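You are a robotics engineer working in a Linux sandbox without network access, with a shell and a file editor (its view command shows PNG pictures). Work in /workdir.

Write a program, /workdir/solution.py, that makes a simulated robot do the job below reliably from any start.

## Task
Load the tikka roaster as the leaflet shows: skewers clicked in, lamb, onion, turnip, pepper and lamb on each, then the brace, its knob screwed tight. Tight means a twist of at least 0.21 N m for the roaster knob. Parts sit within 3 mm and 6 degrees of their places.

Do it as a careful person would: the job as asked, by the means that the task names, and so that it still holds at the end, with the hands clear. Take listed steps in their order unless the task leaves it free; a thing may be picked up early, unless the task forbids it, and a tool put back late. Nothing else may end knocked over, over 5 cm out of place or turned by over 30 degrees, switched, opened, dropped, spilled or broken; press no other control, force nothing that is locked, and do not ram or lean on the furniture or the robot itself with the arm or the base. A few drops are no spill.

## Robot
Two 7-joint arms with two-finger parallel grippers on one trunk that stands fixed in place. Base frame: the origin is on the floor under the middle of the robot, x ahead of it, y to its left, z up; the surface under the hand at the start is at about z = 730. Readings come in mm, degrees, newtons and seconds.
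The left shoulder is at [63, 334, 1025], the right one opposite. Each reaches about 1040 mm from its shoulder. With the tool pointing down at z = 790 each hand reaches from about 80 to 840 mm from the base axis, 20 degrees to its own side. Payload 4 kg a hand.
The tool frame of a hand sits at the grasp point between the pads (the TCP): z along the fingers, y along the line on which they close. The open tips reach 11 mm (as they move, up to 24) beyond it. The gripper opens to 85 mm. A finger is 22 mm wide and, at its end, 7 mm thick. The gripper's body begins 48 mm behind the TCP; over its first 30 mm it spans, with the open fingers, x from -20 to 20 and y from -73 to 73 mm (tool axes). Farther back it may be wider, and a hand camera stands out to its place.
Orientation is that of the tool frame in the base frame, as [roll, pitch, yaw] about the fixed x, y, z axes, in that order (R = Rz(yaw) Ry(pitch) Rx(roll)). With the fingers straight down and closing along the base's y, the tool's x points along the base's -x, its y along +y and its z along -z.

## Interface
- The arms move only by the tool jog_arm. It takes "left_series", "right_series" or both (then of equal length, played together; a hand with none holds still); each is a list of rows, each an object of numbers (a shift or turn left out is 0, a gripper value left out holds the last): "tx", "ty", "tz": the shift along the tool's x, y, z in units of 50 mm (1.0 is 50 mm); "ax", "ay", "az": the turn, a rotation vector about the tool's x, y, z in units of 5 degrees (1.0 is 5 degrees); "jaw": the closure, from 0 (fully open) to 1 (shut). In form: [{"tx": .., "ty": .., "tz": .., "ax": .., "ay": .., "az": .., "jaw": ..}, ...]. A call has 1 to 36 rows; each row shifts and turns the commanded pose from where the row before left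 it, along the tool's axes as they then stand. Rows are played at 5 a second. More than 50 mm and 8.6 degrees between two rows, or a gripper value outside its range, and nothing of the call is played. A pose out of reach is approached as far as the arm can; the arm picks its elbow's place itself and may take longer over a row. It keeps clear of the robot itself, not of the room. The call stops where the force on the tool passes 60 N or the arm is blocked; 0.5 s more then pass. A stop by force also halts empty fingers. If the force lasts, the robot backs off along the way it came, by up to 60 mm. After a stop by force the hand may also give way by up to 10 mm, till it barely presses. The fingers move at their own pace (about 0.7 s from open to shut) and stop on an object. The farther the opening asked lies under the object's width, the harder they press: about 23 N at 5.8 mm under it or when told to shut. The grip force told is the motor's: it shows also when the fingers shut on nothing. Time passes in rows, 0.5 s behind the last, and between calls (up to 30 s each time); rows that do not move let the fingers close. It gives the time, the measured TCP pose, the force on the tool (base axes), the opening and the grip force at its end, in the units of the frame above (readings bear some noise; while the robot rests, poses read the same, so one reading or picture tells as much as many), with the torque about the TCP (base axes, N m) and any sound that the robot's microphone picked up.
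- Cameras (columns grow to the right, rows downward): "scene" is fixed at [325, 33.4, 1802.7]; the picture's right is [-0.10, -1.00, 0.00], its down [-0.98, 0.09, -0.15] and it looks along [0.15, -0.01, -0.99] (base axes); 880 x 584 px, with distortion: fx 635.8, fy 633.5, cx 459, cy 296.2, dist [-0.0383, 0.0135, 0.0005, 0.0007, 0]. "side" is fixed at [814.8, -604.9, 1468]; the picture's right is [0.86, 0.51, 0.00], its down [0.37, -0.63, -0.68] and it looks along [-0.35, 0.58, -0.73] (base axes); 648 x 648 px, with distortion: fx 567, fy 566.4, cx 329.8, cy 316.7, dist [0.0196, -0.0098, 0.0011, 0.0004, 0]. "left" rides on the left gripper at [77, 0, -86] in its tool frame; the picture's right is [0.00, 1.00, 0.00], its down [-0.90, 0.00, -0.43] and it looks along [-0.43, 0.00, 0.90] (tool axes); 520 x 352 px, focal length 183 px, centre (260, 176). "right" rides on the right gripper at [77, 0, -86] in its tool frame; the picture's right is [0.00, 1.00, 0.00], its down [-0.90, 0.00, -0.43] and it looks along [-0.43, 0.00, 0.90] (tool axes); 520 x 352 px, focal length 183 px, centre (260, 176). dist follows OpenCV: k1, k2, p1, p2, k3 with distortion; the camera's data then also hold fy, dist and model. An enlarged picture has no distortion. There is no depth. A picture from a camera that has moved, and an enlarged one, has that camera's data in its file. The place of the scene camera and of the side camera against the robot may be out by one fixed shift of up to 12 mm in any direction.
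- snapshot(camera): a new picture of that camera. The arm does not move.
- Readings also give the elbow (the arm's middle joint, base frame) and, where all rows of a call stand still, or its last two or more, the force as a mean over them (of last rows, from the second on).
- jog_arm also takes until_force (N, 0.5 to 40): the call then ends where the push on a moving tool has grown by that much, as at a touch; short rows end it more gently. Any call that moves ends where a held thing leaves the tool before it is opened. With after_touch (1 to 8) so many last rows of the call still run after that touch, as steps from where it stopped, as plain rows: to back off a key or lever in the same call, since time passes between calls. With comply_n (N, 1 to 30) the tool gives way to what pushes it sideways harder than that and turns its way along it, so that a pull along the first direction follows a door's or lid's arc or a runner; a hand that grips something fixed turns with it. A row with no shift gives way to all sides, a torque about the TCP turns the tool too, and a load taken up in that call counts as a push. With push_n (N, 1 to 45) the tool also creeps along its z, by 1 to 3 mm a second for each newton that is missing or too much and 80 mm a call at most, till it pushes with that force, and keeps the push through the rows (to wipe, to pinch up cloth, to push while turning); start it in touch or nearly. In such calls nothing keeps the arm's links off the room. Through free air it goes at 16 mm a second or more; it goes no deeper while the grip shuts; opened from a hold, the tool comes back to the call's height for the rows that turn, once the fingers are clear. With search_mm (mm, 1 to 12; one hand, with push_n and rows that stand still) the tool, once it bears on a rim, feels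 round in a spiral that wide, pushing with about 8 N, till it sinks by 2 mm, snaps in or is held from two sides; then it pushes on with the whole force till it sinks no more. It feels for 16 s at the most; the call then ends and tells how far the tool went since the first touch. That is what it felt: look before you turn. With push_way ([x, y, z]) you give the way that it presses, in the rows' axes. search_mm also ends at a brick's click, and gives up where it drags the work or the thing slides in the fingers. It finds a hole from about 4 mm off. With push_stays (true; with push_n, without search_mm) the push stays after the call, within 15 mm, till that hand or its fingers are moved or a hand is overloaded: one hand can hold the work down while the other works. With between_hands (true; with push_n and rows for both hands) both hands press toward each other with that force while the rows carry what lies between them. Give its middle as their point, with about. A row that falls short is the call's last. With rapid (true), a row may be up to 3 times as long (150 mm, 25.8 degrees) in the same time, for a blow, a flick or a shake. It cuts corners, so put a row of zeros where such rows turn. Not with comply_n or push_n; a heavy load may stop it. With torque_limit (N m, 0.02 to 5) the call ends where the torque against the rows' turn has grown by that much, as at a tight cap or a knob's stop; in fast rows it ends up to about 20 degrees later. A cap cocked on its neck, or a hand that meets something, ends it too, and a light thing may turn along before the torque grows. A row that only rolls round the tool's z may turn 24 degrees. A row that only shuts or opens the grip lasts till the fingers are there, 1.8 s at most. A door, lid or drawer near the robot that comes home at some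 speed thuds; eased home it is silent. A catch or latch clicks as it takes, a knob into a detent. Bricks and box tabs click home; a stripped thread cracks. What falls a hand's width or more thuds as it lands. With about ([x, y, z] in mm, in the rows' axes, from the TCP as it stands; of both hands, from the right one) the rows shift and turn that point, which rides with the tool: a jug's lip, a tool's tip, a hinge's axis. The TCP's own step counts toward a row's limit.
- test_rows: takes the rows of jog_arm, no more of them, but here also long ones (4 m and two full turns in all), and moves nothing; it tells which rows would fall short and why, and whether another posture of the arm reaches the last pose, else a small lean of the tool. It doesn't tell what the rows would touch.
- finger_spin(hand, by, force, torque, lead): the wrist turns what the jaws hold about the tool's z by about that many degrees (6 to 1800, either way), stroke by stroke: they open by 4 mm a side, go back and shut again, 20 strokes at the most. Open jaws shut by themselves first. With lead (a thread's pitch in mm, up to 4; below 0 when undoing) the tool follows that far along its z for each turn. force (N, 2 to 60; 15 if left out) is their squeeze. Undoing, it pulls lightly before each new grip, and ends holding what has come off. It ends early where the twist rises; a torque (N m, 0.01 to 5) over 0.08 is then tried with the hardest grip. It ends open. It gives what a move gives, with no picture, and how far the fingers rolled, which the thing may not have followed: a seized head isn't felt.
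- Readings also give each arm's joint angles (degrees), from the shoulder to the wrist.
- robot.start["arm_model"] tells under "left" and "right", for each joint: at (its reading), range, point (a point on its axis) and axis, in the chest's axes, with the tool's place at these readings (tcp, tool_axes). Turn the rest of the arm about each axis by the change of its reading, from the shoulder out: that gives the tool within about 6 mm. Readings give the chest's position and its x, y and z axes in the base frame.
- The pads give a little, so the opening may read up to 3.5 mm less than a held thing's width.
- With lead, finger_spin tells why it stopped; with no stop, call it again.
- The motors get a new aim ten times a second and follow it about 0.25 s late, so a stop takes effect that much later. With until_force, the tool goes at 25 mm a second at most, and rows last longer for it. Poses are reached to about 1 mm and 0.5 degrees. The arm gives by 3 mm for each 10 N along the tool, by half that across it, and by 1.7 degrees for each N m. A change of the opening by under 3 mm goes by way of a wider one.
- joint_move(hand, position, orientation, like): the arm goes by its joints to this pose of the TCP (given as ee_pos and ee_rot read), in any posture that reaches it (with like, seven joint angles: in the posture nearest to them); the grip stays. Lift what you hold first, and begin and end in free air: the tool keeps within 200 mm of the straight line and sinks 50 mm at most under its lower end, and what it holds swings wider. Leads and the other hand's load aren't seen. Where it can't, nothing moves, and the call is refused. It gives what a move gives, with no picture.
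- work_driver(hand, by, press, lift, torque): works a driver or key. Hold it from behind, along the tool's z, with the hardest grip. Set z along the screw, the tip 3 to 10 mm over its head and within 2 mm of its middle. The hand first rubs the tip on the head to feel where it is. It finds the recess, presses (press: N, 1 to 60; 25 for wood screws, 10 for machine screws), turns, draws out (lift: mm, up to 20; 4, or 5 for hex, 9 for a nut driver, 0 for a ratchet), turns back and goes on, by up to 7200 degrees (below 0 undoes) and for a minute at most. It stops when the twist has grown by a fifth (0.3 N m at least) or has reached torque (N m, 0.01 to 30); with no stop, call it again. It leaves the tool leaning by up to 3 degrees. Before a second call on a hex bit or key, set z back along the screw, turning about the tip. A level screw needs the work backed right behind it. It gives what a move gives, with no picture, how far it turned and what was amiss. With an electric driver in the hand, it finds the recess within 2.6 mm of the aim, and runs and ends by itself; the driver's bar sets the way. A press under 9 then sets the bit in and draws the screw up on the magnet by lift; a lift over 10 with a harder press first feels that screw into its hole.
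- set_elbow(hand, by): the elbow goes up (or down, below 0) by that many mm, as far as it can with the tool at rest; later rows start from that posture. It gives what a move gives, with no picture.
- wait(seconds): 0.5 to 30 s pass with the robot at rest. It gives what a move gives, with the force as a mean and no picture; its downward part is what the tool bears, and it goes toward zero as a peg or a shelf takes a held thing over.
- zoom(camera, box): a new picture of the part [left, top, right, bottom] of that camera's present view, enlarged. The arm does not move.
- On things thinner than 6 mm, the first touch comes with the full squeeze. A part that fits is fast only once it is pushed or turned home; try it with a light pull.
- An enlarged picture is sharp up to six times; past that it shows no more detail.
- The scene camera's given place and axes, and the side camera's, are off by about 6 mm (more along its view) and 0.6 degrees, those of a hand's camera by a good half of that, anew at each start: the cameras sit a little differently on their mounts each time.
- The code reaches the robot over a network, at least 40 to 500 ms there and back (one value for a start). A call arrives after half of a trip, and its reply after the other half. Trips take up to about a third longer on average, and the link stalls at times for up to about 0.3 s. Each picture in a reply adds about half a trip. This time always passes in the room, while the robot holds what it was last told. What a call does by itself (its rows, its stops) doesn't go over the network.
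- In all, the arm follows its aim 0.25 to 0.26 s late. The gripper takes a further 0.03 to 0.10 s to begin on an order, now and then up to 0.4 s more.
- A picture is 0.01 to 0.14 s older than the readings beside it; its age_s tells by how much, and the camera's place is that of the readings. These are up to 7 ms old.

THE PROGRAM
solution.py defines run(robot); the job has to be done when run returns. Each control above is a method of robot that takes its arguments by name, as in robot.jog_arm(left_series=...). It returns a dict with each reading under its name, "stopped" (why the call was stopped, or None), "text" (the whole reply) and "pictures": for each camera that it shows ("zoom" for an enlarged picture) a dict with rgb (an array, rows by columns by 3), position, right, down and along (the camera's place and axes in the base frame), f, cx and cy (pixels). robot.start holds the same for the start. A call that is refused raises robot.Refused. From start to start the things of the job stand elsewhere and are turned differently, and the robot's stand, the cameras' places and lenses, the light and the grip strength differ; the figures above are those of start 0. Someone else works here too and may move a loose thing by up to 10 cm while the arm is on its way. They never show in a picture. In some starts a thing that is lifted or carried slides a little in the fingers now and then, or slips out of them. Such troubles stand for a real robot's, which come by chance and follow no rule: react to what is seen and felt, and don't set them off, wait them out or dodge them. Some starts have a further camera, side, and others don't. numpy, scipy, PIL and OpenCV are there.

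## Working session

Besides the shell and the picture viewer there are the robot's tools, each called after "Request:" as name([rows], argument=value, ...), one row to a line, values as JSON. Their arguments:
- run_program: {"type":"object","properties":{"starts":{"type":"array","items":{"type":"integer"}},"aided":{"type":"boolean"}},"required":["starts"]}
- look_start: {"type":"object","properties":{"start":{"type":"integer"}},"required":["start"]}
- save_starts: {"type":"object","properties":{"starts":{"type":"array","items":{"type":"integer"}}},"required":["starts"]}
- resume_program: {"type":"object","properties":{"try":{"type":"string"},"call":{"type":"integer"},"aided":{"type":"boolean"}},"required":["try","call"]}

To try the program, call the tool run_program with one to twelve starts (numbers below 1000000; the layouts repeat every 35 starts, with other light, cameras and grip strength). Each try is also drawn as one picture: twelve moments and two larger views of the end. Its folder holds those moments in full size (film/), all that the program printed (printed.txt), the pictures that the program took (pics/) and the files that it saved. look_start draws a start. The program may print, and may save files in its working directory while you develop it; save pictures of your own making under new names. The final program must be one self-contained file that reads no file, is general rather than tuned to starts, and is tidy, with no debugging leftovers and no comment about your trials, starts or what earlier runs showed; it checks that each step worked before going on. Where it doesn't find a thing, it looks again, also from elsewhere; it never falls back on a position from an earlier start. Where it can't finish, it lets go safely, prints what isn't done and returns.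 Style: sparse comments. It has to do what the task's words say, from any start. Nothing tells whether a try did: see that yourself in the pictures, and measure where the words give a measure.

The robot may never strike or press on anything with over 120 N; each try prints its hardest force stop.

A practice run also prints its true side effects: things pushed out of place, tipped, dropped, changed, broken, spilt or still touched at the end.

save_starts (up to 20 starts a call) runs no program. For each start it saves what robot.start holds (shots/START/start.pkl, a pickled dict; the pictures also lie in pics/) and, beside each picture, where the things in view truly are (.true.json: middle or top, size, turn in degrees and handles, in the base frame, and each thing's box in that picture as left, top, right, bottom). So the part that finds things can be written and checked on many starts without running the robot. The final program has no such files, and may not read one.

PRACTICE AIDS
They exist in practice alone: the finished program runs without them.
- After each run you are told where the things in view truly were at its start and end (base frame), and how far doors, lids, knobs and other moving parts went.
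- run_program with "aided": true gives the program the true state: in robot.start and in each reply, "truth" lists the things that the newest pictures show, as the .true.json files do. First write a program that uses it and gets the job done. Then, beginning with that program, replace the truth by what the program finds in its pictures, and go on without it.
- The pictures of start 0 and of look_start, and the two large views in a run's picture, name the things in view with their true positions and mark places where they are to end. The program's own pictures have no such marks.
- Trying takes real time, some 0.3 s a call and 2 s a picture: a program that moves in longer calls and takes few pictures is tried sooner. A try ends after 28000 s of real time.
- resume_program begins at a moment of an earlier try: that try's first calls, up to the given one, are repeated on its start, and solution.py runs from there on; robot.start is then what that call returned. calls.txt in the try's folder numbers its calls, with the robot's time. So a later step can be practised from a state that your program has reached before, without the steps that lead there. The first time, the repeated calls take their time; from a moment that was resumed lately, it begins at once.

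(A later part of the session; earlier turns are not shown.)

```bash
cd /workdir; cat src/h_job.py
```

```text
TILES = [[0, 0, 312, 211], [208, 0, 520, 211]]
SURVEY_SHIFTS = [(0, 0), (50, -80), (-40, 30), (70, 40)]
TIGHT = 0.3


class Unfinished(Exception):
    """The job can't be carried on."""


class Job:
    def __init__(self, robot):
        readings = dict(robot.start)
        self.arms = [Arm(robot, readings, name) for name in ("right", "left")]
        self.scene = Scene(wall=frame(self.arms[1].kinematics.shoulder + [0, 150, 0]))
        self.roaster = self.scene.roaster
        self.planner = Planner(self.scene, self.arms)
        self.surveys, self.screwed, self.entering, self.lost = 0, 0, None, None
        self.troubles = Setback, robot.Refused, ValueError, IndexError, cv2.error

    # Moving

    def withdraw(self, arm):
        """Brings a hand up to hovering height, by the way it went down."""
        legs = [(pose, step) for pose, step in zip(arm.way_out, (12, 40)) if pose[2, 3] > arm.tool[2, 3] + 3]
        arm.way_out = []
        if legs:
            arm.move(*legs)
        free = raised(arm.tool, extremities(arm.opening, arm.load, arm.load and arm.load.held))
        if free[2, 3] > arm.tool[2, 3] + 15:
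            arm.move((free, 25))

    def go(self, arm, path):
        """Takes a hand to the start of a path by its joints; while that is refused, it moves on into the open."""
        self.withdraw(arm)
        for roundabout in (False, True) * 3:
            *stops, end = self.planner.route(arm, path, roundabout)
            try:
                if arm.load and arm.load.firm and not stops and np.abs(end - arm.joints).max() < 80:
                    arm.glide(end)
                for posture in stops:
                    arm.swing(arm.kinematics.forward(posture)[2], posture)
                if np.abs(end - arm.joints).max() > 24:
                    arm.swing(path[0], end)
                elif norm(arm.tool - path[0]) > 0.5:
                    arm.move((path[0], 45))
                return
            except arm.robot.Refused:
                if roundabout:
                    toward = np.array([490, 150 * arm.side, HOVER + 220]) - arm.tool[:3, 3]
                    arm.jog((shifted(arm.tool, np.clip(toward, -90, 110)), 35))
        arm.move((path[0], 35))

    def park(self, arm):
        if not arm.resting:
            self.go(arm, arm.rest[None])

    def travel(self, arm, path):
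        if self.surveys or arm.name == "left":
            self.park(self.planner.other(arm))
        self.go(arm, path)

    # Looking

    def photograph(self):
        """Wide and enlarged pictures of the whole counter, from other places each time."""
        shift = SURVEY_SHIFTS[self.surveys % len(SURVEY_SHIFTS)]
        wide, tiles = [], []
        for arm, y in zip(self.arms, (-130, 270)):
            shots = []
            for x, tilt in ((370, 0), (570, 25)):
                self.travel(arm, frame([x + shift[0], y + shift[1], TABLE + 280], down(0, tilt))[None])
                if arm.opening < 80:
                    arm.set_opening(OPEN)
                shots += [arm.look(box=box) for box in (None, *TILES)]
            if not self.surveys:
                arm.camera.balance(shots, grid(np.array([380, 100, TABLE]), (110, 330), 8))
            wide += shots[::3]
            tiles += [shot for shot in shots if shot not in wide]
        self.surveys += 1
        return wide, tiles

    def take_stock(self, wide, tiles):
        self.scene.parts = [part for kind in dict.fromkeys(self.roaster.lacking())
                            for part in self.scene.search(kind, tiles)]
        points = grid(np.array([430, 60, TABLE]), (130, 300), 4)
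        self.scene.bare = points, colour_share("bare", wide, points)

    def get_to_know(self):
        for _ in SURVEY_SHIFTS:
            wide, tiles = self.photograph()
            (wall, wall_seen), (leaflet, leaflet_seen) = find_wall(wide[2:]), find_leaflet(wide)
            if wall_seen > 0.4 and leaflet_seen > 0.4 and self.roaster.find(wide):
                break
        else:
            raise Unfinished("the roaster and its leaflet weren't found")
        self.scene.wall, self.scene.leaflet = wall, leaflet
        for arm in self.arms[::-1]:
            self.calibrate(arm)
        self.scene.wall, self.scene.leaflet = find_wall(wide[2:])[0], find_leaflet(wide)[0]
        self.take_stock(wide, tiles)

    def look_round(self, arm, point, radius):
        """Pictures of a place from four sides."""
        shots = []
        for turn, tilt, aside in ((-60, 5, 90), (0, 45, -70), (0, 22, 0), (60, 5, -90)):
            turned, more = (a.ravel() for a in np.meshgrid(np.arange(-60, 61, 15), np.arange(-20, 31, 10)))
            R = down(bearing(point - arm.kinematics.shoulder) + turn + turned, tilt + more)
            poses = viewpoint(point, R, tilt + more - 14, HOVER + 15, aside)
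            self.travel(arm, self.planner.best_view(arm, poses, (turned / 80) ** 2 + (more / 25) ** 2)[None])
            if arm.opening < 80:
                arm.set_opening(OPEN)
            shots.append(arm.look(point, radius))
        return shots

    def calibrate(self, arm):
        """Finds how the hand's camera sits on its mount, from several views of the empty roaster."""
        for _ in range(4):
            if self.roaster.calibrate(arm.camera, self.look_round(arm, self.roaster.at + 25 * UP, 125)):
                return
            shot = arm.look()
            self.scene.mask(shot, loaded=False)
            if not self.roaster.find([shot]):
                self.roaster.find(self.photograph()[0])
        raise Unfinished(f"the {arm.name} camera couldn't be set by the roaster")

    def see_roaster(self, arm):
        """Brings the roaster's place up to date; returns the picture, or None if it had been moved."""
        shot = arm.look_past_load(self.roaster.at + 30 * UP, 125)
        if self.roaster.refit(shot, [4, 2.5, 1.5, 1]):
            return None if self.roaster.find_turn([shot], 1, 0.2) else shot
        if isinstance(arm.load, Skewer) and self.roaster.hidden_in(shot):
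            return shot
        for _ in range(3):
            if self.scene.find_roaster([arm.look_past_load()]):
                return None
            arm.move((self.planner.best_view(arm, shifted(arm.tool, 70 * ALL_ROUND[..., 0] + 20 * UP)), 40))
        raise Setback("the roaster is out of sight")

    def see_load(self, arm, view):
        """Looks how a hand's load sits in its fingers."""
        part, watcher = arm.load, self.planner.other(arm)
        plan = self.planner.watching(watcher, arm) if view is BESIDE else None
        if view is BLIND or plan and plan.cost > 8:
            return
        shots = [arm.look(part.middle, part.radius)]
        if plan:
            self.go(watcher, plan.path)
            shots.append(watcher.look(part.middle, part.radius + 30))
            shots[-1].hide(apply(arm.tool, box_corners(hand_boxes(arm.opening))))
            self.park(watcher)
        part.follow(arm.tool, shots)
        arm.play([{}])

    def look_again(self, kind, point):
        """Searches the neighbourhood of a point afresh for parts of a kind."""
        point = np.clip(point, COUNTER - [240, 300, -15], COUNTER + [130, 220, 15])
        shots = self.look_round(self.arms[int(point[1] > self.roaster.at[1])], point, 170)
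        self.see_dish(shots)
        found = self.scene.search(kind, shots, point, 230)
        self.scene.parts = found + [part for part in self.scene.parts
                                    if not (isinstance(part, kind) and any(part.beside(new) for new in found))]

    def choose(self, kind):
        """The next part of a kind; an awkward one goes first, while there is a choice of places for it."""
        needed = self.roaster.lacking().count(kind)
        self.scene.parts = [part for part in self.scene.parts if isinstance(part, tuple(self.roaster.lacking()))]
        for again in range(2 * len(SURVEY_SHIFTS)):
            known = sorted((part for part in self.scene.parts if isinstance(part, kind)), key=self.scene.doubt)
            known = [part for part in known[:needed] if self.scene.doubt(part) < (1.5 if again > 1 else 0.8)]
            if len(known) == needed or known and (self.lost is None or again > 1):
                self.lost = None
                return max(known, key=lambda part: lean(part.pose) / 90 + self.roaster.holds(part.at)
                           - 2 * self.scene.doubt(part))
            if again == 0 and self.lost is not None:
                self.look_again(kind, self.lost)
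            elif again % 3 == 2:
                self.look_again(kind, self.roaster.at)
            else:
                wide, tiles = self.photograph()
                self.see_dish(wide)
                self.take_stock(wide, tiles)
        raise Unfinished(f"no {kind.kind} was found")

    def lose(self, part):
        self.scene.parts.remove(part)
        self.lost = part.middle

    def see_dish(self, shots):
        """Checks by its rim that the roaster still stands where it stood."""
        before = self.roaster.pose
        rim = placed(before, self.roaster.outline(UP)[:72])
        shots = [shot for shot in shots if np.isfinite(views_of([shot], rim[:, :3], 1.4)).mean() > 0.5]
        if shots and edge_score(shots, rim, np.eye(4), 3) < 0.35:
            self.scene.find_roaster(shots)

    # Taking

    def examine(self, plan, part):
        """Two close views of a part, the second from above the grip."""
        arm, hover = plan.arm, plan.path[0]
        ways, far = ALL_ROUND[..., 0], 80 + 8 * part.vagueness
        aside = self.planner.best_view(arm, shifted(hover, far * ways), 2 - 2 * np.abs(ways @ hover[:3, 1]))
        self.travel(arm, np.array([aside, *plan.path]))
        if arm.opening < 60:
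            arm.set_opening(70)
        shots = [arm.look(part.middle, max(part.radius, 75))]
        arm.move((hover, 40))
        self.see_dish([arm.look()])
        return shots + [arm.look(part.middle, max(part.radius, 75))]

    def locate(self, part, shots):
        before = part.pose
        if not part.locate(self.scene, shots):
            part.pose = before
            self.lose(part)
            raise Setback(f"the {part.kind} isn't where it was seen")

    def plan_pick(self, part, keen):
        plan = self.planner.picking(part, self.roaster.goal(part), keen)
        if plan.cost > 16:
            raise Setback(f"there is no safe grip on the {part.kind}")
        return plan

    def pick(self, part):
        grip = np.zeros((4, 4))
        try:
            plan = self.plan_pick(part, 0.2)
            grip = plan.path[2]
            shots = self.examine(plan, part)
            self.locate(part, shots)
            plan = self.plan_pick(part, 0.5)
            for _ in range(2):
                arm, grip = plan.arm, plan.path[2]
                self.travel(arm, plan.path)
                arm.way_out = [plan.path[1], plan.path[0]]
                arm.move((plan.path[1], 35), opening=plan.opening)
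                shots.append(arm.look(part.middle, part.radius))
                self.locate(part, shots)
                plan = self.plan_pick(part, 3)
                if plan.arm is arm and norm(turn_between(arm.tool, plan.path[1])) < 18:
                    self.take(arm, part, plan)
                    return plan
            raise Setback(f"the way the {part.kind} lies is unclear")
        except Setback:
            self.scene.misses.append((type(part)(part.pose), grip))
            raise

    def take(self, arm, part, plan):
        _, near, grip = plan.path
        out = unit((near - grip)[:3, 3])
        if arm.distance_to(near) > 2 or abs(arm.opening - plan.opening) > 3:
            arm.move((near, 10), opening=plan.opening)
        part.handle, part.lay = plan.handle, part.pose[:3, :3]
        part.pose = grip @ plan.held
        overlap = fingertip(part.width) - apply(plan.held, part.handle[None])[0, 2]
        spare, further = max(part.thin * overlap, 4), 5 * (part.thin and overlap < 12)
        free = arm.jog((shifted(grip, 28 * out), 5), until_force=4) and arm.jog((shifted(grip, 5 * out), 4), until_force=4)
        if not (free and arm.jog((shifted(grip, -further * out), 1.5), until_force=3.5)):
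            early = over((arm.tool - grip)[:3, 3] @ out, spare)
            if early > part.vagueness:
                raise Setback(f"a finger met something beside the {part.kind}")
            part.pose = shifted(part.pose, early * out)
            arm.move((shifted(arm.tool, (fingertip(part.width) - fingertip(plan.opening) + 0.4) * out), 2))
        arm.grasp(part)
        if type(part) is Brace and self.scene.puck is None and part.at[2] > TABLE + 15:
            self.grip_deeper(arm, part, plan.opening)
        if type(part) is Skewer and part.origin is None and self.click(arm, arm.tool):
            arm.release(9)
            self.scene.parts.remove(part)
            self.roaster.add(part, inverse(self.roaster.pose) @ part.pose)
            raise Setback("this skewer stood in a socket and only had to be clicked in")
        self.withdraw(arm)

    def grip_deeper(self, arm, brace, opening):
        """Draws the brace out past the edge of its puck, where the fingers can reach below it."""
        start = arm.tool
        out = 17 * unit((apply(brace.pose, brace.handle[None])[0] - brace.at) * [1, 1, 0])
        drawn = shifted(start, out)
        deep = shifted(drawn, -12 * UP)
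        room = self.planner.clearance(deep, opening, self.scene.obstacles(brace))
        self.scene.puck = brace.pose
        if room < 6:
            return
        arm.move((shifted(start, 2.5 * UP), 2.5), (shifted(drawn, 2.5 * UP), 6), (shifted(drawn, 0.5 * UP), 1))
        arm.release(opening - brace.width)
        arm.jog((deep, 1.5), until_force=3.5)
        arm.way_out = [shifted(pose, out) for pose in arm.way_out]
        arm.grasp(brace)

    # Fitting

    def put_down(self, arm):
        part = arm.load
        self.see_load(arm, part.views[-1])
        plan = min((self.planner.placing(arm, part, part.held, goal) for goal in self.scene.resting_places(part)),
                   key=lambda plan: plan.cost)
        if plan.cost > 25:
            self.park(arm)
            return self.let_go(arm)
        _, over_it, above, low = plan.path
        self.travel(arm, plan.path[1:])
        arm.way_out = [above, over_it]
        arm.move((above, 30))
        arm.align(above)
        arm.jog((shifted(low, 8 * UP), 5), (shifted(low, -4 * UP), 1.5), until_force=3.5)
        arm.move((shifted(arm.tool, UP), 2))
        arm.release(12)
        self.withdraw(arm)

    def let_go(self, arm):
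        """Lowers the load straight down till something bears it, and leaves it there."""
        part, arm.way_out = arm.load, [arm.tool]
        lowest = apply(arm.tool, extremities(arm.opening, part, part.held))[:, 2].min()
        arm.jog((shifted(arm.tool, (TABLE - 3 - lowest) * UP), 5), until_force=3.5)
        arm.release(12)
        self.lose(part)
        self.withdraw(arm)

    @staticmethod
    def click(arm, seated):
        """Pushes a skewer home; returns whether it snapped in or bears a light pull."""
        arm.heard = ""
        arm.jog((shifted(seated, -10 * UP), 1.2), until_force=12)
        home = arm.tool[2, 3] - seated[2, 3] < 3.5
        return "snap" in arm.heard or home and not arm.jog((shifted(arm.tool, 7 * UP), 0.7), until_force=3)

    def enter(self, arm, part, goal, seated, height):
        """Lowers a part onto its seat; returns whether it got far enough to be let go."""
        def at(height):
            return shifted(seated, height * UP)

        if isinstance(part, Skewer):
            return arm.jog((at(goal.rise + 5), 4), until_force=5) and self.click(arm, seated)
        if isinstance(part, Piece):
            if arm.jog((at(goal.rise + 3), 5), (at(goal.rise - 16), 2), until_force=4):
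                arm.jog((at(height), 5), until_force=6)
            return arm.tool[2, 3] - seated[2, 3] < goal.rise - 11
        arm.jog((at(goal.rise + 3), 4), (at(-10), 1.2), until_force=4 if isinstance(part, Brace) else 12)
        return arm.tool[2, 3] - seated[2, 3] < max(goal.slack, 1.5)

    def bring(self, arm, plan, goal, view, nudge):
        """Carries the load to just above its seat; returns the tool's pose at the seat, or None if the plan is stale."""
        part = arm.load

        def aim():
            seated = self.roaster.pose @ plan.seat @ inverse(part.held)
            seated = shifted(seated, nudge * unit(np.cross(UP, seated[:3, 1])))
            above = shifted(seated, (goal.rise + part.leeway) * UP)
            arm.way_out = [above, raised(above, extremities(arm.opening, part, part.held), level=SAFE + 5)]
            return seated

        self.travel(arm, plan.path)
        planned = part.held
        self.see_load(arm, view)
        if norm(turn_between(planned, part.held)) > 10 or self.see_roaster(arm) is None:
            return None
        aim()
        if isinstance(part, Skewer):
            arm.move((arm.way_out[1], 35))
            if not arm.jog((arm.way_out[0], 5), until_force=5):
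                raise Setback("something stands in the skewer's way")
        else:
            arm.move((arm.way_out[1], 35), (arm.way_out[0], 25))
        if view is OWN and part.firm:
            self.see_load(arm, view)
        shot = arm.look_past_load(self.roaster.at + 30 * UP, 125)
        if not self.roaster.hidden_in(shot) and not self.roaster.refit(shot, [2.5, 1.5, 1]):
            goal.shun(plan.seat)
            return None
        seated = aim()
        arm.align(arm.way_out[0])
        return seated

    def place(self, arm):
        part = arm.load
        goal, misses = self.roaster.goal(part), 0
        for _ in range(len(part.nudges) + 3):
            view = part.views[min(misses, len(part.views) - 1)]
            if view is BLIND:
                part.held = part.gripped
            plan = self.planner.placing(arm, part, part.held, goal)
            if plan.cost > 14 or misses == len(part.nudges):
                break
            self.entering = arm, part, plan
            try:
                seated = self.bring(arm, plan, goal, view, part.nudges[misses])
            except Setback:
                if not arm.holding:
                    raise
                goal.shun(plan.seat)
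                continue
            if seated is None:
                continue
            if self.enter(arm, part, goal, seated, plan.height):
                arm.release(9)
                if not self.confirm():
                    raise Setback(f"the {part.kind} doesn't show in its place")
                return
            print(f"The {part.kind} didn't go in; looking again.")
            self.withdraw(arm)
            misses += 1
        raise Setback(f"the {part.kind} couldn't be fitted from this grip")

    def confirm(self):
        """Looks whether the part last brought to the roaster sits there."""
        arm, part, plan = self.entering
        last_seen = part.pose
        self.withdraw(arm)
        if norm(turn_between(arm.tool, plan.path[0])) > 30:
            self.travel(arm, plan.path[:1])
        for aside in (0, 50, -50):
            arm.move((plan.path[0] @ frame([0, aside, 0]), 40), opening=70)
            shot = self.see_roaster(arm) or self.see_roaster(arm)
            part.pose = self.roaster.pose @ plan.seat
            seated = shot is not None and part.shows(shot)
            if seated:
                break
        self.entering = None
        if seated:
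            self.scene.parts.remove(part)
            self.roaster.add(part, plan.seat)
        else:
            part.pose = last_seen
            self.lose(part)
        return seated

    def tighten(self, knob):
        """Takes the knob on its stud from straight above and spins it down till the twist is reached."""
        held, goal = frame(16.5 * UP, spin(0, 180)), self.roaster.goal(knob)
        plans = {arm: self.planner.placing(arm, knob, held, goal) for arm in self.arms}
        arm = min(plans, key=lambda arm: plans[arm].cost + arm.resting)
        self.travel(arm, plans[arm].path)
        if self.see_roaster(arm) is None:
            raise Setback("the roaster has been moved")
        knob.pose = self.roaster.pose @ plans[arm].seat
        grip = knob.pose @ inverse(held)
        arm.way_out = [shifted(grip, 30 * UP)]
        arm.move((arm.way_out[0], 30), opening=50)
        arm.align(arm.way_out[0])
        if not arm.jog((grip, 3), until_force=4):
            raise Setback("a finger met something beside the knob")
        self.roaster.knob = None  # it counts as lost unless the fingers find it
        arm.grasp(knob)
        self.roaster.knob, arm.load = knob, None
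        for _ in range(6):
            stopped = arm.call("finger_spin", hand=arm.name, by=1800, force=15, torque=TIGHT, lead=1.25)["stopped"]
            if stopped:
                break
        self.screwed += (grip - arm.tool)[2, 3]
        arm.set_opening(50)
        if "torque" not in (stopped or "") or self.screwed < 2:
            raise Setback("the knob didn't come tight")
        self.withdraw(arm)
        self.roaster.tight = True

    def recover(self):
        """Leaves both hands empty and lifted."""
        for arm in self.arms:
            if arm.load and arm.holding:
                self.entering = None
                self.withdraw(arm)
                self.put_down(arm)
            elif arm.load:
                if not self.entering or isinstance(arm.load, Skewer):
                    self.entering = None
                    self.lose(arm.load)
                arm.release(12)
            self.withdraw(arm)
        if self.entering:
            self.confirm()

    def advance(self):
        if self.roaster.knob:
            return self.tighten(self.roaster.knob)
        plan = self.pick(self.choose(self.roaster.lacking()[0]))
        if plan.relay:
            self.put_down(plan.arm)
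        else:
            self.place(plan.arm)

    def carry_out(self):
        self.get_to_know()
        setbacks = 0
        while self.roaster.lacking():
            left = len(self.roaster.lacking())
            try:
                self.recover()
                if setbacks % 4 == 3:
                    self.see_dish(self.photograph()[0])
                self.advance()
            except self.troubles as trouble:
                print(f"Trying again: {trouble}.")
            setbacks = 0 if len(self.roaster.lacking()) < left else setbacks + 1
            if setbacks > 10:
                raise Unfinished(f"the next {self.roaster.lacking()[0].kind} couldn't be fitted")

    def stand_back(self):
        """Lets go of whatever is held and takes both hands out of the way."""
        def attempt(step, *arguments):
            try:
                step(*arguments)
            except self.troubles as trouble:
                print(f"While standing back: {trouble}.")

        for _ in range(2):
            attempt(self.recover)
        for arm in self.arms:
            if arm.load:
                attempt(self.let_go, arm)
            attempt(self.park, arm)


def run(robot):
    job = Job(robot)
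    try:
        job.carry_out()
    except Exception as reason:
        print(f"Stopped: {reason}.")
    job.stand_back()
    lacking = [kind.kind for kind in job.roaster.lacking()]
    print("Not done: " + ", ".join(lacking) if lacking else "The roaster is loaded and its knob is tight.")
```

```bash
cd /workdir; cat src/d_parts.py
```

```text
def distinct(parts):
    """The surest of the parts that were seen in each place."""
    kept = []
    for part in sorted(parts, key=lambda part: part.doubt):
        kept += [part] * (not any(part.beside(other) for other in kept))
    return kept


BLIND, OWN, BESIDE = "not at all", "with its hand's camera", "with both cameras"


class Part:
    """Something to be fitted. Its z points up once it is in place.
    A hold is a handle, a turn of the hand and a cost; tilts and margins (of the opening) map to costs.
    In the fingers it may slide across z, sink along it or pivot. For each try at fitting it, views tells how
    that is looked at and nudges by how much the aim is shifted."""

    turns, handle, focus, floors, bumps = ALL_ROUND, np.zeros(3), np.zeros(3), [TABLE], np.zeros((0, 4))
    firm, thin, clearance, off_centre, leeway, vagueness = True, False, 1.5, 0, 12, 0
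    slides, sinks, pivots, play, clear, views = [0], [0], [0], 1.5, 0.45, [OWN, BLIND, BESIDE]

    def __init__(self, pose, doubt=0.0):
        self.pose, self.doubt = pose, doubt
        self.gripped = self.held = self.origin = self.lay = None

    @property
    def holds(self):
        return [(self.handle, np.eye(3), 0)]

    @property
    def middle(self):
        return apply(self.pose, self.focus[None])[0]

    @property
    def at(self):
        return self.pose[:3, 3]

    @property
    def hulls(self):
        return box_corners(self.box[None])

    def beside(self, other):
        return norm((self.middle - other.middle)[:2]) < 24

    def fit(self, shots, spread, reaches):
        """Moves the pose onto the pictures' edges; returns the share of the outline that lies on them."""
        def model(x, shot):
            pose = nudged(self.pose, x, self.handle)
            return placed(pose, self.outline(seen_from(pose, shot)))

        x, quality = fit_outline(shots, model, np.zeros(6), spread, reaches)
        self.pose = nudged(self.pose, x, self.handle)
        return quality

    def shows(self, shot):
        """Whether the picture shows the part at its pose."""
        return type(self)(self.pose).fit([shot], [1, 1, 1, 0.5, 0.5, 0.5], [2, 1.5]) > 0.35

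    def best_of(self, shots, poses, slack):
        poses = poses.reshape(-1, 4, 4)
        scores = sum(edge_score([shot], self.outline(seen_from(self.pose, shot)), poses, slack) for shot in shots)
        self.pose = poses[scores.argmax()]

    def span(self, held):
        """The width between the fingers."""
        return self.width

    def shaken(self, tool, pivots, slides, sinks):
        """The poses of a held part that has moved so between the fingers."""
        closing = self.gripped[1, :3]
        pivoted = frame(self.handle, rotation(np.outer(pivots, closing))) @ frame(-self.handle)
        return tool @ self.gripped @ pivoted @ frame(np.outer(slides, np.cross(closing, UP)) - np.outer(sinks, UP))

    def follow(self, tool, shots):
        """Finds how a part sits in the hand; only a clear picture counts, and only a slide by more than its play."""
        self.pose = start = tool @ self.gripped
        self.best_of(shots, self.shaken(tool, *np.meshgrid(self.pivots, self.slides, self.sinks)), 0.6)
        if self.fit(shots, self.looseness, [2, 1.5, 1.2]) > self.clear:
            self.held = inverse(tool) @ self.pose if norm((self.pose - start)[:3, 3]) > self.play else self.gripped
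        self.pose = tool @ self.held


class Skewer(Part):
    kind, width, radius, handle = "skewer", 4.8, 90, 98 * UP
    tilts, margins = {4: 0.15, 12: 0, 20: 0.1, 30: 0.6, 65: 1.5}, {15: 0}
    views, leeway, nudges = [BLIND, BESIDE], 42, [0, 0, 0, 2, -2, 4, -4]
    box = np.array([[-10, -10, -26], [10, 10, ROD]])
    hulls = box_corners(np.array([[[-11, -11, -15], [11, 11, 1]], [[-3, -3, 0], [3, 3, ROD]]]))
    body = np.vstack([column(0 * UP, (ROD - 2.5) * UP, 2.5), balls(-7 * UP, 11)])

    @staticmethod
    def rod(foot, top, eye):
        return np.vstack([flanks(foot, top - 13 * UP, [2.5], 14, eye),
                          flanks(top - 11 * UP, top - 2 * UP, [2.3, 1.0], 3, eye)])

    def outline(self, eye):
        return np.vstack([circle(-1 * UP, 10, 36), self.rod(8 * UP, ROD * UP, eye)])

    def side_outline(self, eye):
        return np.vstack([self.rod(8 * UP, ROD * UP, eye), turned([[10, -13.4, 0], [3, -28.4, -13.4]], eye)])

    def follow(self, tool, shots):
        """The fingers hide a skewer from their own camera, so only the last picture, from beside, is used."""
        def rate(x, slack):
            return edge_score(shots[-1:], model, self.shaken(tool, *x.T), slack, 0.08)

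        model = self.side_outline(seen_from(tool @ self.held, shots[-1]))
        moves = np.array(list(product(np.arange(-45, 45, 0.8), range(-12, 13, 3), range(-24, 25, 2))))
        best = moves[rate(moves, 1.2).argmax()]
        best += climb(lambda x: rate(best + x, 0.5), [1, 2, 1.5])
        if rate(best, 0.5) > 0.66:
            self.held = inverse(tool) @ self.shaken(tool, *best)[0]
        self.pose = tool @ self.held

    @classmethod
    def search(cls, scene, shots, centre, reach):
        stand, score = find_stand(shots, centre, reach)
        if score < 0.5:
            return []
        scene.stand = stand
        holes = stand @ frame(np.outer([-50, 0, 50], [0, 1, 0]) + 13.7 * UP)
        wood = [np.nan_to_num(colour_share("wood", shots, grid(hole[:3, 3], 5, 1)), nan=1).mean() for hole in holes]
        return [cls(hole) for hole, share in zip(holes, wood) if share < 0.5]

    def locate(self, scene, shots):
        self.pose = frame(self.at)
        self.best_of(shots, shifted(self.pose, grid(np.zeros(3), 7, 1)), 1.5)
        self.best_of(shots, frame(self.at, rotation(grid(np.zeros(3), 5, 0.4).reshape(-1, 3))), 1.0)
        quality = self.fit(shots, [3, 3, 0.3, 1.5, 1.5, 0.01], [3, 2, 1.5, 1])
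        self.origin = None if scene.roaster.holds(self.at) else self.pose
        return quality > 0.35 and self.shows(shots[-1])


def brace_plan():
    end, hole = SOCKETS[0], [1, 1, 1, -1, -1, -1, 1]
    arm = np.vstack([line([45, 6, 0], [17, 6, 0], 10), line([17, -6, 0], [45, -6, 0], 10), circle(end, 4, 10) * hole,
                     np.delete(circle(end, 11, 24), range(10, 15), 0), circle(np.zeros(3), 16, 36)[3:10]])
    return np.vstack([circle(np.zeros(3), 4.5, 12) * hole] + [placed(frame(R=R @ spin(2, 180)), arm) for R in THIRDS])


class Brace(Part):
    kind, width, radius, handle, thin = "brace", 11.8, 75, np.array([-31.0, 0, -2]), True
    turns, tilts, margins = THIRDS, {0: 0.15, 12: 0, 24: 0.3, 40: 1}, {14: 0}
    slides, pivots, play, looseness = np.arange(-7, 8), np.arange(-16, 17, 2), 0.3, [2, 0.7, 1, 1, 3, 2]
    nudges = [0, 0, 0, 1.2, -1.2, 0, 2.5, -2.5]
    plan, box = brace_plan(), np.array([[-67, -67, -4], [67, 67, 0]])
    hulls = apply(frame(R=THIRDS)[:, None], box_corners(np.array([[[-68, -12, -4], [14, 12, 0]]])))[:, 0]
    body = np.vstack([column(-4 * UP, -1.1 * end - 4 * UP, 6) for end in SOCKETS])

    def outline(self, eye):
        return silhouette(self.plan, 4, eye)

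    @classmethod
    def search(cls, scene, shots, centre, reach):
        points = grid(centre + 22.4 * UP, reach, 2)
        puck = spread_over(colour_share("wood", shots, points), disc(15))
        pose, score = match_flat(shots, cls.plan, points, np.arange(0, 120, 4), np.minimum(2 * puck, 0.5) - 0.5)[0]
        return [cls(pose)] if score > 0.4 and scene.puck is None else []

    def locate(self, scene, shots):
        turned = self.pose @ frame(R=spin(2, np.arange(-6, 7, 3)))
        self.best_of(shots, shifted(turned[:, None, None], grid(np.zeros(3), 6, 1.5)), 1.5)
        quality = self.fit(shots, [4, 4, 2, 0.3, 0.3, 3], [3, 2, 1.5, 1])
        self.floors = [self.at[2] - 4 - self.clearance]
        return quality > 0.35 and self.shows(shots[-1])


class FallenSkewer(Skewer):
    """Its profile tells, along the axis, the half width that should show there and how much that counts."""

    thin, vagueness, focus, radius, views = True, 7, 55 * UP, 100, [BESIDE]
    margins, floors = {15: 0, 8: 0.7}, [TABLE, TABLE + DISH, BOARD]
    turns, tilts = spin(2, np.arange(0, 360, 10)), {-60: 2, -45: 1.5, 30: 0.6, 45: 0.3, 55: 0, 65: 0, 78: 0.5, 90: 1}
    holds = [(height * UP, np.eye(3), cost) for height, cost in ((45, 0), (30, 0.3), (70, 0.2), (95, 0.5), (115, 1))]
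    profile = np.array([(z, 2.5, 1) for z in range(8, 122, 8)] + [(z, 1.5, np.sign(ROD - z)) for z in range(124, 146, 4)]
                       + [(z, 10, 1.5) for z in (-2, -5, -8, -11)] + [(z, 3, np.sign(z + 30)) for z in (-22, -36)])
    outline = Skewer.side_outline

    @classmethod
    def likeness(cls, shots, poses):
        (z, half, weight), along = cls.profile.T, poses[..., None, :3, 2]
        values = np.array([ridge(shot, apply(poses, np.outer(z, UP)), along, half) for shot in shots])
        score = np.nansum(values, 0) / np.maximum(np.isfinite(values).sum(0), 1.3) @ weight / over(weight, 0).sum()
        height = poses[..., 2, 3] - TABLE
        return score * ((height > 5) & (height < 70) & (height + ROD * poses[..., 2, 2] > -8))

    @classmethod
    def search(cls, scene, shots, centre, reach):
        ends = bars_in_space(shots)
        ends = ends[(np.abs(ends.mean(1) - centre)[:, :2] < reach).all(1)]
        along = unit(ends[:, 1:] - ends[:, :1])
        seen = [ridge(shot, np.linspace(ends[:, 0], ends[:, 1], 5, axis=1), along, 2.5) for shot in shots]
        ends = ends[np.argsort(-np.nan_to_num(np.nanmean(seen, (0, 2))))[:80]]
        ends = np.r_[ends, ends[:, ::-1]]
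        poses = aimed(ends.mean(1), ends[:, 1] - ends[:, 0])[:, None] @ frame(np.outer(np.arange(-130, 0, 4), UP))
        scores = cls.likeness(shots, poses)
        poses = poses[np.arange(len(poses)), scores.argmax(1)]
        found = [cls(aimed(at[:3], at[3:])) for at, _ in
                 peaks(scores.max(1), np.c_[poses[:, :3, 3], poses[:, :3, 2]], 0.25, 15)[:8]]
        found = distinct(part for part in found if part.settle(showing(shots, part.middle, 2)))
        return [Skewer(part.pose, part.doubt) if lean(part.pose) < 7 else part
                for part in found if part.doubt < found[0].doubt + 0.3]

    def settle(self, shots, most_doubt=0.9):
        """Moves the pose onto the bar and then onto its edges; returns whether rod and collar show well enough."""
        def poses(x):
            return nudged(self.pose, x, self.focus)

        def rate(x, slack, part=slice(None)):
            return np.mean([edge_score([shot], self.outline(seen_from(self.pose, shot))[part], poses(x), slack, 0.06)
                            for shot in shots], 0)

        if len(shots) < 2:
            return False
        self.pose = poses(climb(lambda x: self.likeness(shots, poses(x)), [3, 3, 4, 3, 3, 0]))
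        for slack in (1.0, 0.45):
            self.pose = poses(climb(lambda x: rate(x, slack), slack * np.array([2, 2, 4, 2, 2, 0])))
        rod, collar = (rate(np.zeros(6), 0.45, part) for part in (slice(34), slice(34, None)))
        self.doubt = 2.75 - rod - collar - self.likeness(shots, self.pose) / 2
        return self.doubt < most_doubt

    def locate(self, scene, shots):
        for shot in shots:
            scene.mask(shot)
        found = [part for part in self.search(scene, shots, self.middle, 100) if part.beside(self)]
        if self.settle(shots, 1.4):
            found.append(self)
        if found:
            self.pose = min(found, key=lambda part: part.doubt).pose
            self.bumps = surroundings(scene, shots, self)
        return bool(found)


class FallenBrace(Brace):
    vagueness, play, clear, pivots = 7, 0.5, 0.5, np.arange(-16, 16, 0.5)
    tilts, margins, floors = {-20: 1, **Brace.tilts, 55: 1.5}, {14: 0, 8: 0.7}, TABLE + np.arange(0, 25, 4.5)
    rises = np.array(list(product(range(-16, 33, 4), repeat=3)))

    @classmethod
    def match(cls, shot, shots, points, turns):
        """Matches the outline flat in one picture, then sets each arm at the height on which all pictures agree."""
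        steel = np.vstack(-np.linspace(0.2, 0.8, 7)[:, None, None] * SOCKETS)
        for pose, score in match_flat([shot], cls.plan, points, turns)[:2]:
            views = [view for view in shots if np.isfinite(view.colours(apply(pose, cls.plan[:, :3]))).mean() > 0.5]
            if score > 0.3 and len(views) > 1:
                part = cls(pose)
                ends = shot.on_level(shot.project(apply(pose, SOCKETS)), pose[2, 3] + cls.rises[..., None])
                part.best_of(views, rigid(SOCKETS, ends), 1.5)
                part.doubt = 1.5 * (1 - part.fit(views, [3] * 6, [3, 2, 1.5]))
                part.doubt += np.nanmean(colour_share("board", views, apply(part.pose, steel)))
                if part.doubt < 0.9 and part.at[2] > TABLE - 8:
                    yield part

    @classmethod
    def search(cls, scene, shots, centre, reach):
        found = []
        for shot, level in product(shots, (12, STUD)):
            points = grid(centre + level * UP, reach, 2)
            rows, columns = np.nonzero(np.isfinite(views_of([shot], points, 1.3)[0, ..., 0]))
            if len(rows) > 3000:
                found += cls.match(shot, shots, points[min(rows):max(rows), min(columns):max(columns)], range(0, 120, 4))
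        return distinct(found)

    def locate(self, scene, shots):
        turns = bearing(self.pose[:3, 0]) + np.arange(-14, 15, 1)
        found = [part for part in self.match(shots[-1], shots, grid(self.at, 100, 1.25), turns) if part.beside(self)]
        fits = [(part.fit(shots, [3] * 6, [3, 2, 1.5, 1]), part.pose) for part in [self, *found]]
        quality, self.pose = max(fits, key=lambda fit: fit[0])
        self.bumps = surroundings(scene, shots, self)
        return quality > 0.35 and self.shows(shots[-1])


class Knob(Part):
    """A fluted head on a hub; on a flat floor it stands on either end or on its rim."""

    kind, width, radius, handle, off_centre, vagueness = "knob", 31.4, 35, 3 * UP, 4.5, 2
    tilts = {0: 0, 12: 0, 25: 0.2, 40: 0.5, 52: 0.9, 65: 1.5, -52: 2.5, -125: 2, -135: 2, 145: 2.5, 90: 4, 180: 5}
    margins, nudges = {18: 0, 9: 0.5}, [0, 0, 0, 1.5, -1.5]
    slides, pivots, looseness = np.arange(-7, 7, 0.5), np.arange(-16, 17, 4), [2, 0.5, 2, 0.1, 3, 0.01]
    shape, box, body = [[15.2, -2, 10], [8.7, -10, -2]], np.array([[-16, -16, -10], [16, 16, 10]]), balls(0 * UP, 17)
    hulls = np.vstack([circle(z * UP, radius + 0.6, 24)[:, :3] for radius, *ends in shape for z in ends])[None]
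    lies = np.array([spin(2, heading) @ spin(1, tilt) for tilt in range(0, 181, 18)
                     for heading in np.arange(0, 360, (10 if tilt == 90 else 18) / max(np.sin(np.radians(tilt)), 0.05))])

    def outline(self, eye):
        bore = circle(-10 * UP, 4.3, 12, -1) * (1 if eye[2] < -0.4 * norm(eye) else np.nan)
        return np.vstack([turned(self.shape, eye), bore])

    @classmethod
    def search(cls, scene, shots, centre, reach):
        """Dark spots on the counter; failing those, spots in the dish with edges that run all ways."""
        points = grid(centre + 14 * UP, reach, 2)
        light = np.nanmean(views_of(shots, points, 1.3), (0, -1))
        light = np.where(np.isfinite(light), mean_over(light, disc(4), 0.1), np.nan)
        ring = [np.roll(light, at, (0, 1)) for at in circle(np.zeros(3), 14, 8)[:, :2].round().astype(int)]
        contrast = np.sort(np.nan_to_num(ring - light), 0)[3]
        dark = np.minimum(contrast, 1) * spread_over(colour_share("black", shots, points, 1.3), disc(7))
        dark[norm(points - scene.roaster.at, axis=-1) < 108] = 0

        dish, texture = grid(scene.roaster.at + 18 * UP, 100, 1), []
        for shot in shots:
            edges = np.where(coloured("black", views_of([shot], dish, 1)[0]), flat_edges(shot, dish), np.nan)
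            strength, *direction = (spread_over(part, disc(14)) for part in (np.abs(edges), edges.real, edges.imag))
            texture.append(np.where(np.isfinite(edges), strength - np.hypot(*direction), np.nan))
        texture = np.nansum(texture, 0) / np.maximum(np.isfinite(texture).sum(0), 2)
        texture[norm(dish - scene.roaster.at, axis=-1) > 86] = 0

        knobs = []
        for at, score in peaks(dark, points, 0.4, 40)[:3] + peaks(texture, dish, 0.3, 30)[:3]:
            knob, views = cls(frame(at)), showing(shots, at)
            if knob.locate(scene, views) and knob.doubt < (0.45 if len(views) < 2 else 0.6):
                knobs.append(knob)
            elif score > 0.8:
                knobs.append(cls(frame(at), 0.5))
            if knobs and score > 0.8:
                break
        return knobs

    def likeness(self, shots, poses, slack):
        """Rates poses that are turned alike by the silhouette and, where that faces the eye, by the dark bore."""
        scores = []
        for shot in shots:
            eye = seen_from(poses[len(poses) // 2], shot)
            light = shot.colours(apply(poses, np.vstack([-10 * UP, circle(-10 * UP, 6.6, 8)[:, :3]]))).mean(-1)
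            bore = np.nan_to_num(np.tanh((np.sort(light[:, 1:])[:, 1] - light[:, 0]) / 0.2) - 0.3)
            rim = edge_score([shot], turned(self.shape, eye), poses, slack)
            scores.append(rim + 0.3 * (eye[2] < -0.4 * norm(eye)) * bore)
        return np.mean(scores, 0)

    def locate(self, scene, shots):
        if not shots:
            return False
        in_dish = scene.roaster.holds(self.at)
        board = np.nanmean(colour_share("board", shots, circle(np.r_[self.at[:2], BOARD], 26, 36)[:, :3]))
        self.floors = [TABLE + DISH] if in_dish else [TABLE] * int(not board > 0.7) + [BOARD] * int(board > 0.3)
        spots = (grid(self.at * [1, 1, 0], 10, 2)[..., None, :] + np.outer(self.floors, UP)).reshape(-1, 3)
        found, may_lean = [], in_dish or scene.missed(self)
        for R in self.lies:
            if may_lean or lean(R).round() % 90 == 0:
                poses = frame(spots - (self.hulls @ R[2]).min() * UP, R)
                poses = shifted(poses[self.likeness(shots, poses, 1.2).argmax()], grid(0 * UP, 1.5, 0.75).reshape(-1, 3))
                scores = self.likeness(shots, poses, 0.5) + 0.04 * (lean(R) < 1)
                found.append((scores.max(), poses[scores.argmax()]))
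        score, self.pose = max(found, key=lambda pair: pair[0])
        quality = self.fit(shots, [2, 2, 1] + [8 if may_lean else 0.01] * 2 + [0.01], [2, 1.5])
        self.doubt = 1 - min(score, quality)
        return score > 0.55 and quality > 0.4 and self.shows(shots[-1])

    def shows(self, shot):
        return np.nanmean(colour_share("black", [shot], grid(self.at, 7, 1))) > 0.7


class Piece(Part):
    """Food: a box with round corners and edges, pierced along z."""

    firm, radius, off_centre, margins = False, 45, 6, {16: 0, 8: 0.5}
    turns = np.array([spin(0, flip) @ spin(2, turn) for flip in (0, 180) for turn in range(0, 360, 90)])
    tilts = {-30: 1.8, -15: 1.2, 0: 0.3, 12: 0.1, 22: 0, 30: 0, 40: 0.2, 50: 0.5, 60: 0.8, 70: 1.1, 90: 1.5}
    holds = [(np.zeros(3), spin(2, skew), (skew != 0) * (1.5 + abs(skew) / 60)) for skew in (0, -15, 15, -30, 30, 45)]
    holds.append((np.zeros(3), spin(0, 90), 1))
    slides, looseness = np.arange(-9, 9, 0.5), [1, 1, 0.5, 2, 2, 3]
    views, nudges = [OWN, BLIND, OWN], [0, 0, 2.5, -2.5]

    def __init__(self, pose, doubt=0.0):
        super().__init__(pose, doubt)
        half = np.array([self.width + 2, self.width + 2, self.height]) / 2
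        self.box = np.array([-half, half])
        self.body = balls(grid(np.zeros(3), half[0] - half[2], half[0] - half[2]), half[2])

    @classmethod
    def search(cls, scene, shots, centre, reach):
        points = grid(centre + 14 * UP, reach, 2)
        share = colour_share(cls.kind, shots, points, 1.3)
        found = []
        for at, score in peaks(mean_over(share, disc(8)) - mean_over(share, disc(17, 13)), points, 0.3, 30):
            piece = cls(frame(at))
            miss = piece.measure(showing(shots, at))
            piece.pose[:3, 3], piece.doubt = at, 1 - score + miss / 4
            if piece.doubt < 1.4:
                piece.settle(scene, shots)
                found.append(piece)
        return found

    def own(self, view, away):
        return coloured(self.kind, view)

    def signs(self, shot):
        """The planes from the eye that graze the piece, as normals, and the ray to its hole if one shows."""
        scale, uv = shot.scale(self.at), shot.project(self.at)
        cells = grid(np.zeros(3), 40, 0.5)[..., :2]
        view = sample(shot.log, uv + cells * scale)
        away = norm(cells, axis=-1)
        mask = (spread_over(self.own(view, away) & (away < 34), disc(5)) > 0.45).astype(np.uint8)
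        labels = cv2.connectedComponents(mask)[1]
        votes = np.bincount(labels[(away < 15) & (mask > 0)], minlength=2)
        if votes.max() < 400:
            return np.zeros((0, 3)), None
        hull = cv2.convexHull(np.argwhere(np.isin(labels, np.flatnonzero(votes > 150)))[:, ::-1].astype(np.int32))
        corners = hull[:, 0, ::-1]
        outward = spin(2, np.arange(0, 360, 12))[:, :2, 0]
        extreme = corners[(corners @ outward.T).argmax(0)]
        at = uv + (cells[tuple(extreme.T)] + 0.25 * outward) * scale
        clear = np.isfinite(sample(shot.log, at + 2.5 * scale * outward)[:, 0])
        normals = unit(np.cross(shot.rays(at + outward[:, ::-1] * [-1, 1]), shot.rays(at)))

        inside = cv2.fillConvexPoly(np.zeros(mask.shape, np.uint8), hull, 1)
        light = np.where(inside, view[..., 1 if self.kind == "pepper" else 0], np.nan)
        dark = mean_over(light, disc(15, 10), 0.1) - spread_over(light, disc(6))
        dark[spread_over(inside, disc(13)) < 0.93] = 0
        peak = np.unravel_index(dark.argmax(), dark.shape)
        return normals[clear], shot.rays(uv + cells[peak] * scale) if dark[peak] > 0.25 else None

    def extent(self, directions):
        """How far the piece reaches in these directions of its own frame."""
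        half_width, half_height, corners = self.shape
        across = half_width * norm(directions[..., :2], corners, axis=-1)
        return (across ** 1.25 + np.abs(half_height * directions[..., 2]) ** 1.25) ** 0.8

    def span(self, held):
        return self.width + 2 * (self.extent(held[..., 1, :3]) - self.shape[0])

    def outline(self, eye):
        toward = unit(eye)
        around = rotation(np.outer(np.linspace(0, 360, 49), toward)) @ unit(np.cross(toward, [0.3, 1, 0]))
        normals = unit(around + np.outer(self.extent(around), toward) / norm(eye))[:, None]
        rim = (self.extent(normals + 0.02 * np.eye(3)) - self.extent(normals - 0.02 * np.eye(3))) / 0.04
        length = np.r_[0, np.cumsum(norm(np.cross(np.diff(rim, axis=0), toward), axis=1))]
        rim = np.transpose([np.interp(np.linspace(0, length[-1], 49), length, values) for values in rim.T])
        edge = outline((rim[1:] + rim[:-1]) / 2, unit(np.diff(rim, axis=0)))
        return np.vstack([edge, circle((self.height / 2 - 2.5) * UP, 3.6, 12)])

    def measure(self, shots):
        """Fits the pose to the outlines and the hole; returns how far the outlines miss it, in mm."""
        signs = [(shot.eye, *self.signs(shot)) for shot in shots]
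        signs = [sign for sign in signs if len(sign[1]) >= 12]
        if not signs:
            return np.inf
        normals = np.vstack([planes for _, planes, _ in signs])
        offsets = np.concatenate([planes @ eye for eye, planes, _ in signs])

        def misses(R, centre):
            found = [centre @ normals.T + self.extent(normals @ R) - offsets]
            for eye, _, hole in signs:
                facing = (R[..., 2] * unit(eye - centre)).sum(-1, keepdims=True)
                if hole is None:
                    found += [6 * over(np.abs(facing), 0.5)] * 2
                else:
                    mouth = np.sign(facing) * np.clip((np.sqrt(over(1, facing ** 2)) - 0.08) / 0.22, 0, 1)
                    found += [np.cross(hole, centre + mouth * (self.height / 2 - 2) * R[..., 2] - eye)] * 2
            return np.concatenate(found, -1)

        turns = np.concatenate([spin(2, heading) @ spin(1, tilt) @ spin(2, np.arange(0, 90, 10) - heading)
                                for tilt in range(0, 91, 15) for heading in range(0, 360, 15)])
        weak, usual = np.diag([0.01, 0.01, 0.3]), np.r_[self.at[:2], TABLE + 14]
        centres = (offsets - self.extent(normals @ turns)) @ normals + usual @ weak
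        centres = centres @ inverse(normals.T @ normals + weak)
        best = np.log1p(misses(turns, centres) ** 2).sum(-1).argmin()
        fit = least_squares(lambda x: np.r_[misses(rotation(x[3:]) @ turns[best], x[:3]), (x[:3] - usual) / [40, 40, 14]],
                            np.r_[centres[best], 0, 0, 0], loss="cauchy", f_scale=0.8, x_scale=[1, 1, 1, 4, 4, 4])
        R = rotation(fit.x[3:]) @ turns[best]
        self.pose = frame(fit.x[:3], R if R[2, 2] > 0 else R @ spin(0, 180))
        return np.percentile(np.abs(fit.fun[:len(normals)]), 75)

    def settle(self, scene, shots):
        """Sets the piece square on what it lies on, unless it leans on something."""
        foot = np.r_[self.at[:2], BOARD - 4]
        ring = np.vstack([circle(foot, radius, 48)[:, :3] for radius in (29, 34)])
        other = max(1 - np.nanmean(colour_share(self.kind, shots, ring)), 0.1)
        bare, board = (np.nanmean(colour_share(name, shots, ring)) / other for name in ("bare", "board"))
        even = max(bare, board) > 0.95
        nearest = np.abs(self.pose[2, :3]).argmax()
        upward = self.pose[:3, nearest] * np.sign(self.pose[2, nearest])
        askew = np.degrees(np.arccos(min(upward[2], 1)))
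        level = self.at[2] - (self.height if nearest == 2 else self.width + 1) / 2
        floor = BOARD if (board > bare if even else level > BOARD - 4 and board > 0.15) else TABLE
        self.floors = [TABLE, BOARD]
        if scene.roaster.holds(self.at):
            floor, even, self.floors = TABLE + DISH, False, [TABLE + DISH]
        if even or askew < 17 and abs(level - floor) < 4.5 or askew < 25 and floor == BOARD and level > BOARD - 0.5:
            R = rotation(askew * unit(np.cross(upward, UP))) @ self.pose[:3, :3]
            self.pose = frame(self.at + (floor - level) * UP, R)
            self.floors = [other for other in self.floors if other >= floor]

    def shows(self, shot):
        ring = np.vstack([circle((self.height / 2 - 1) * UP, radius, 24)[:, :3] for radius in (13, 15)])
        return np.nanmean(colour_share(self.kind, [shot], apply(self.pose, ring))) > 0.45

    def locate(self, scene, shots):
        seen = self.at
        for shot in shots:
            scene.mask(shot)
        if len(self.signs(shots[-1])[0]) < 12 or self.measure(shots) > 1.5 or norm(self.at - seen) > 30:
            return False
        self.settle(scene, shots)
        self.bumps = surroundings(scene, shots, self)
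        return True


class Lamb(Piece):
    kind, width, height, shape, pinch = "lamb", 33.0, 26.0, (16.8, 13.4, 1.49), 4.5

    def own(self, view, away):
        """Its sheen can have the red board's colour, which counts only where no board is near."""
        if coloured("board", view)[away > 28].mean() > 0.02:
            return coloured("lamb", view)
        return view[..., 0] - view[..., 1] > 0.32


class Onion(Piece):
    kind, width, height, shape, pinch = "onion", 34.0, 16.0, (17.4, 8.3, 1.27), 2.9


class Turnip(Piece):
    kind, width, height, shape, pinch = "turnip", 30.3, 21.0, (15.6, 10.8, 1.22), 3.0


class Pepper(Piece):
    kind, width, height, shape, pinch = "pepper", 35.0, 15.0, (17.7, 7.8, 1.33), 3.8


FOODS = [Lamb, Onion, Turnip, Pepper]
LAYERS = [*FOODS, Lamb]
FALLEN = {Skewer: FallenSkewer, Brace: FallenBrace}


def surroundings(scene, shots, part):
    """Balls for the boards and for whatever else stands round a part, from their colours."""
    points = grid(np.r_[part.middle[:2], BOARD - 3], part.radius + 45, 2)
    bare, board = (colour_share(name, shots, points) for name in ("bare", "board"))
    food = spread_over(sum(colour_share(kind.kind, shots, points) for kind in FOODS) > 0.6, disc(5)) > 0.6
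    free = (spread_over(food, disc(4)) > 0.02) | np.isnan(bare)
    core = (spread_over((board > 0) | free, disc(7)) > 0.93) & (spread_over(board > 0, disc(7)) > 0.3)
    flat = spread_over(core, disc(8)) > 0.01
    other = spread_over((bare == 0) & ~flat & ~free, disc(1.5)) > 0.85
    near = (norm(points - part.middle, axis=-1) < part.radius + 30) & (norm(points - scene.roaster.at, axis=-1) > 104)
    near &= (np.indices(flat.shape) % 2 == 0).all(0)
    return np.vstack([balls(points[near & flat & (board > 0.6)], 3)]
                     + [balls(points[near & other] + height * UP, 3) for height in (3, 15, 27)])
```

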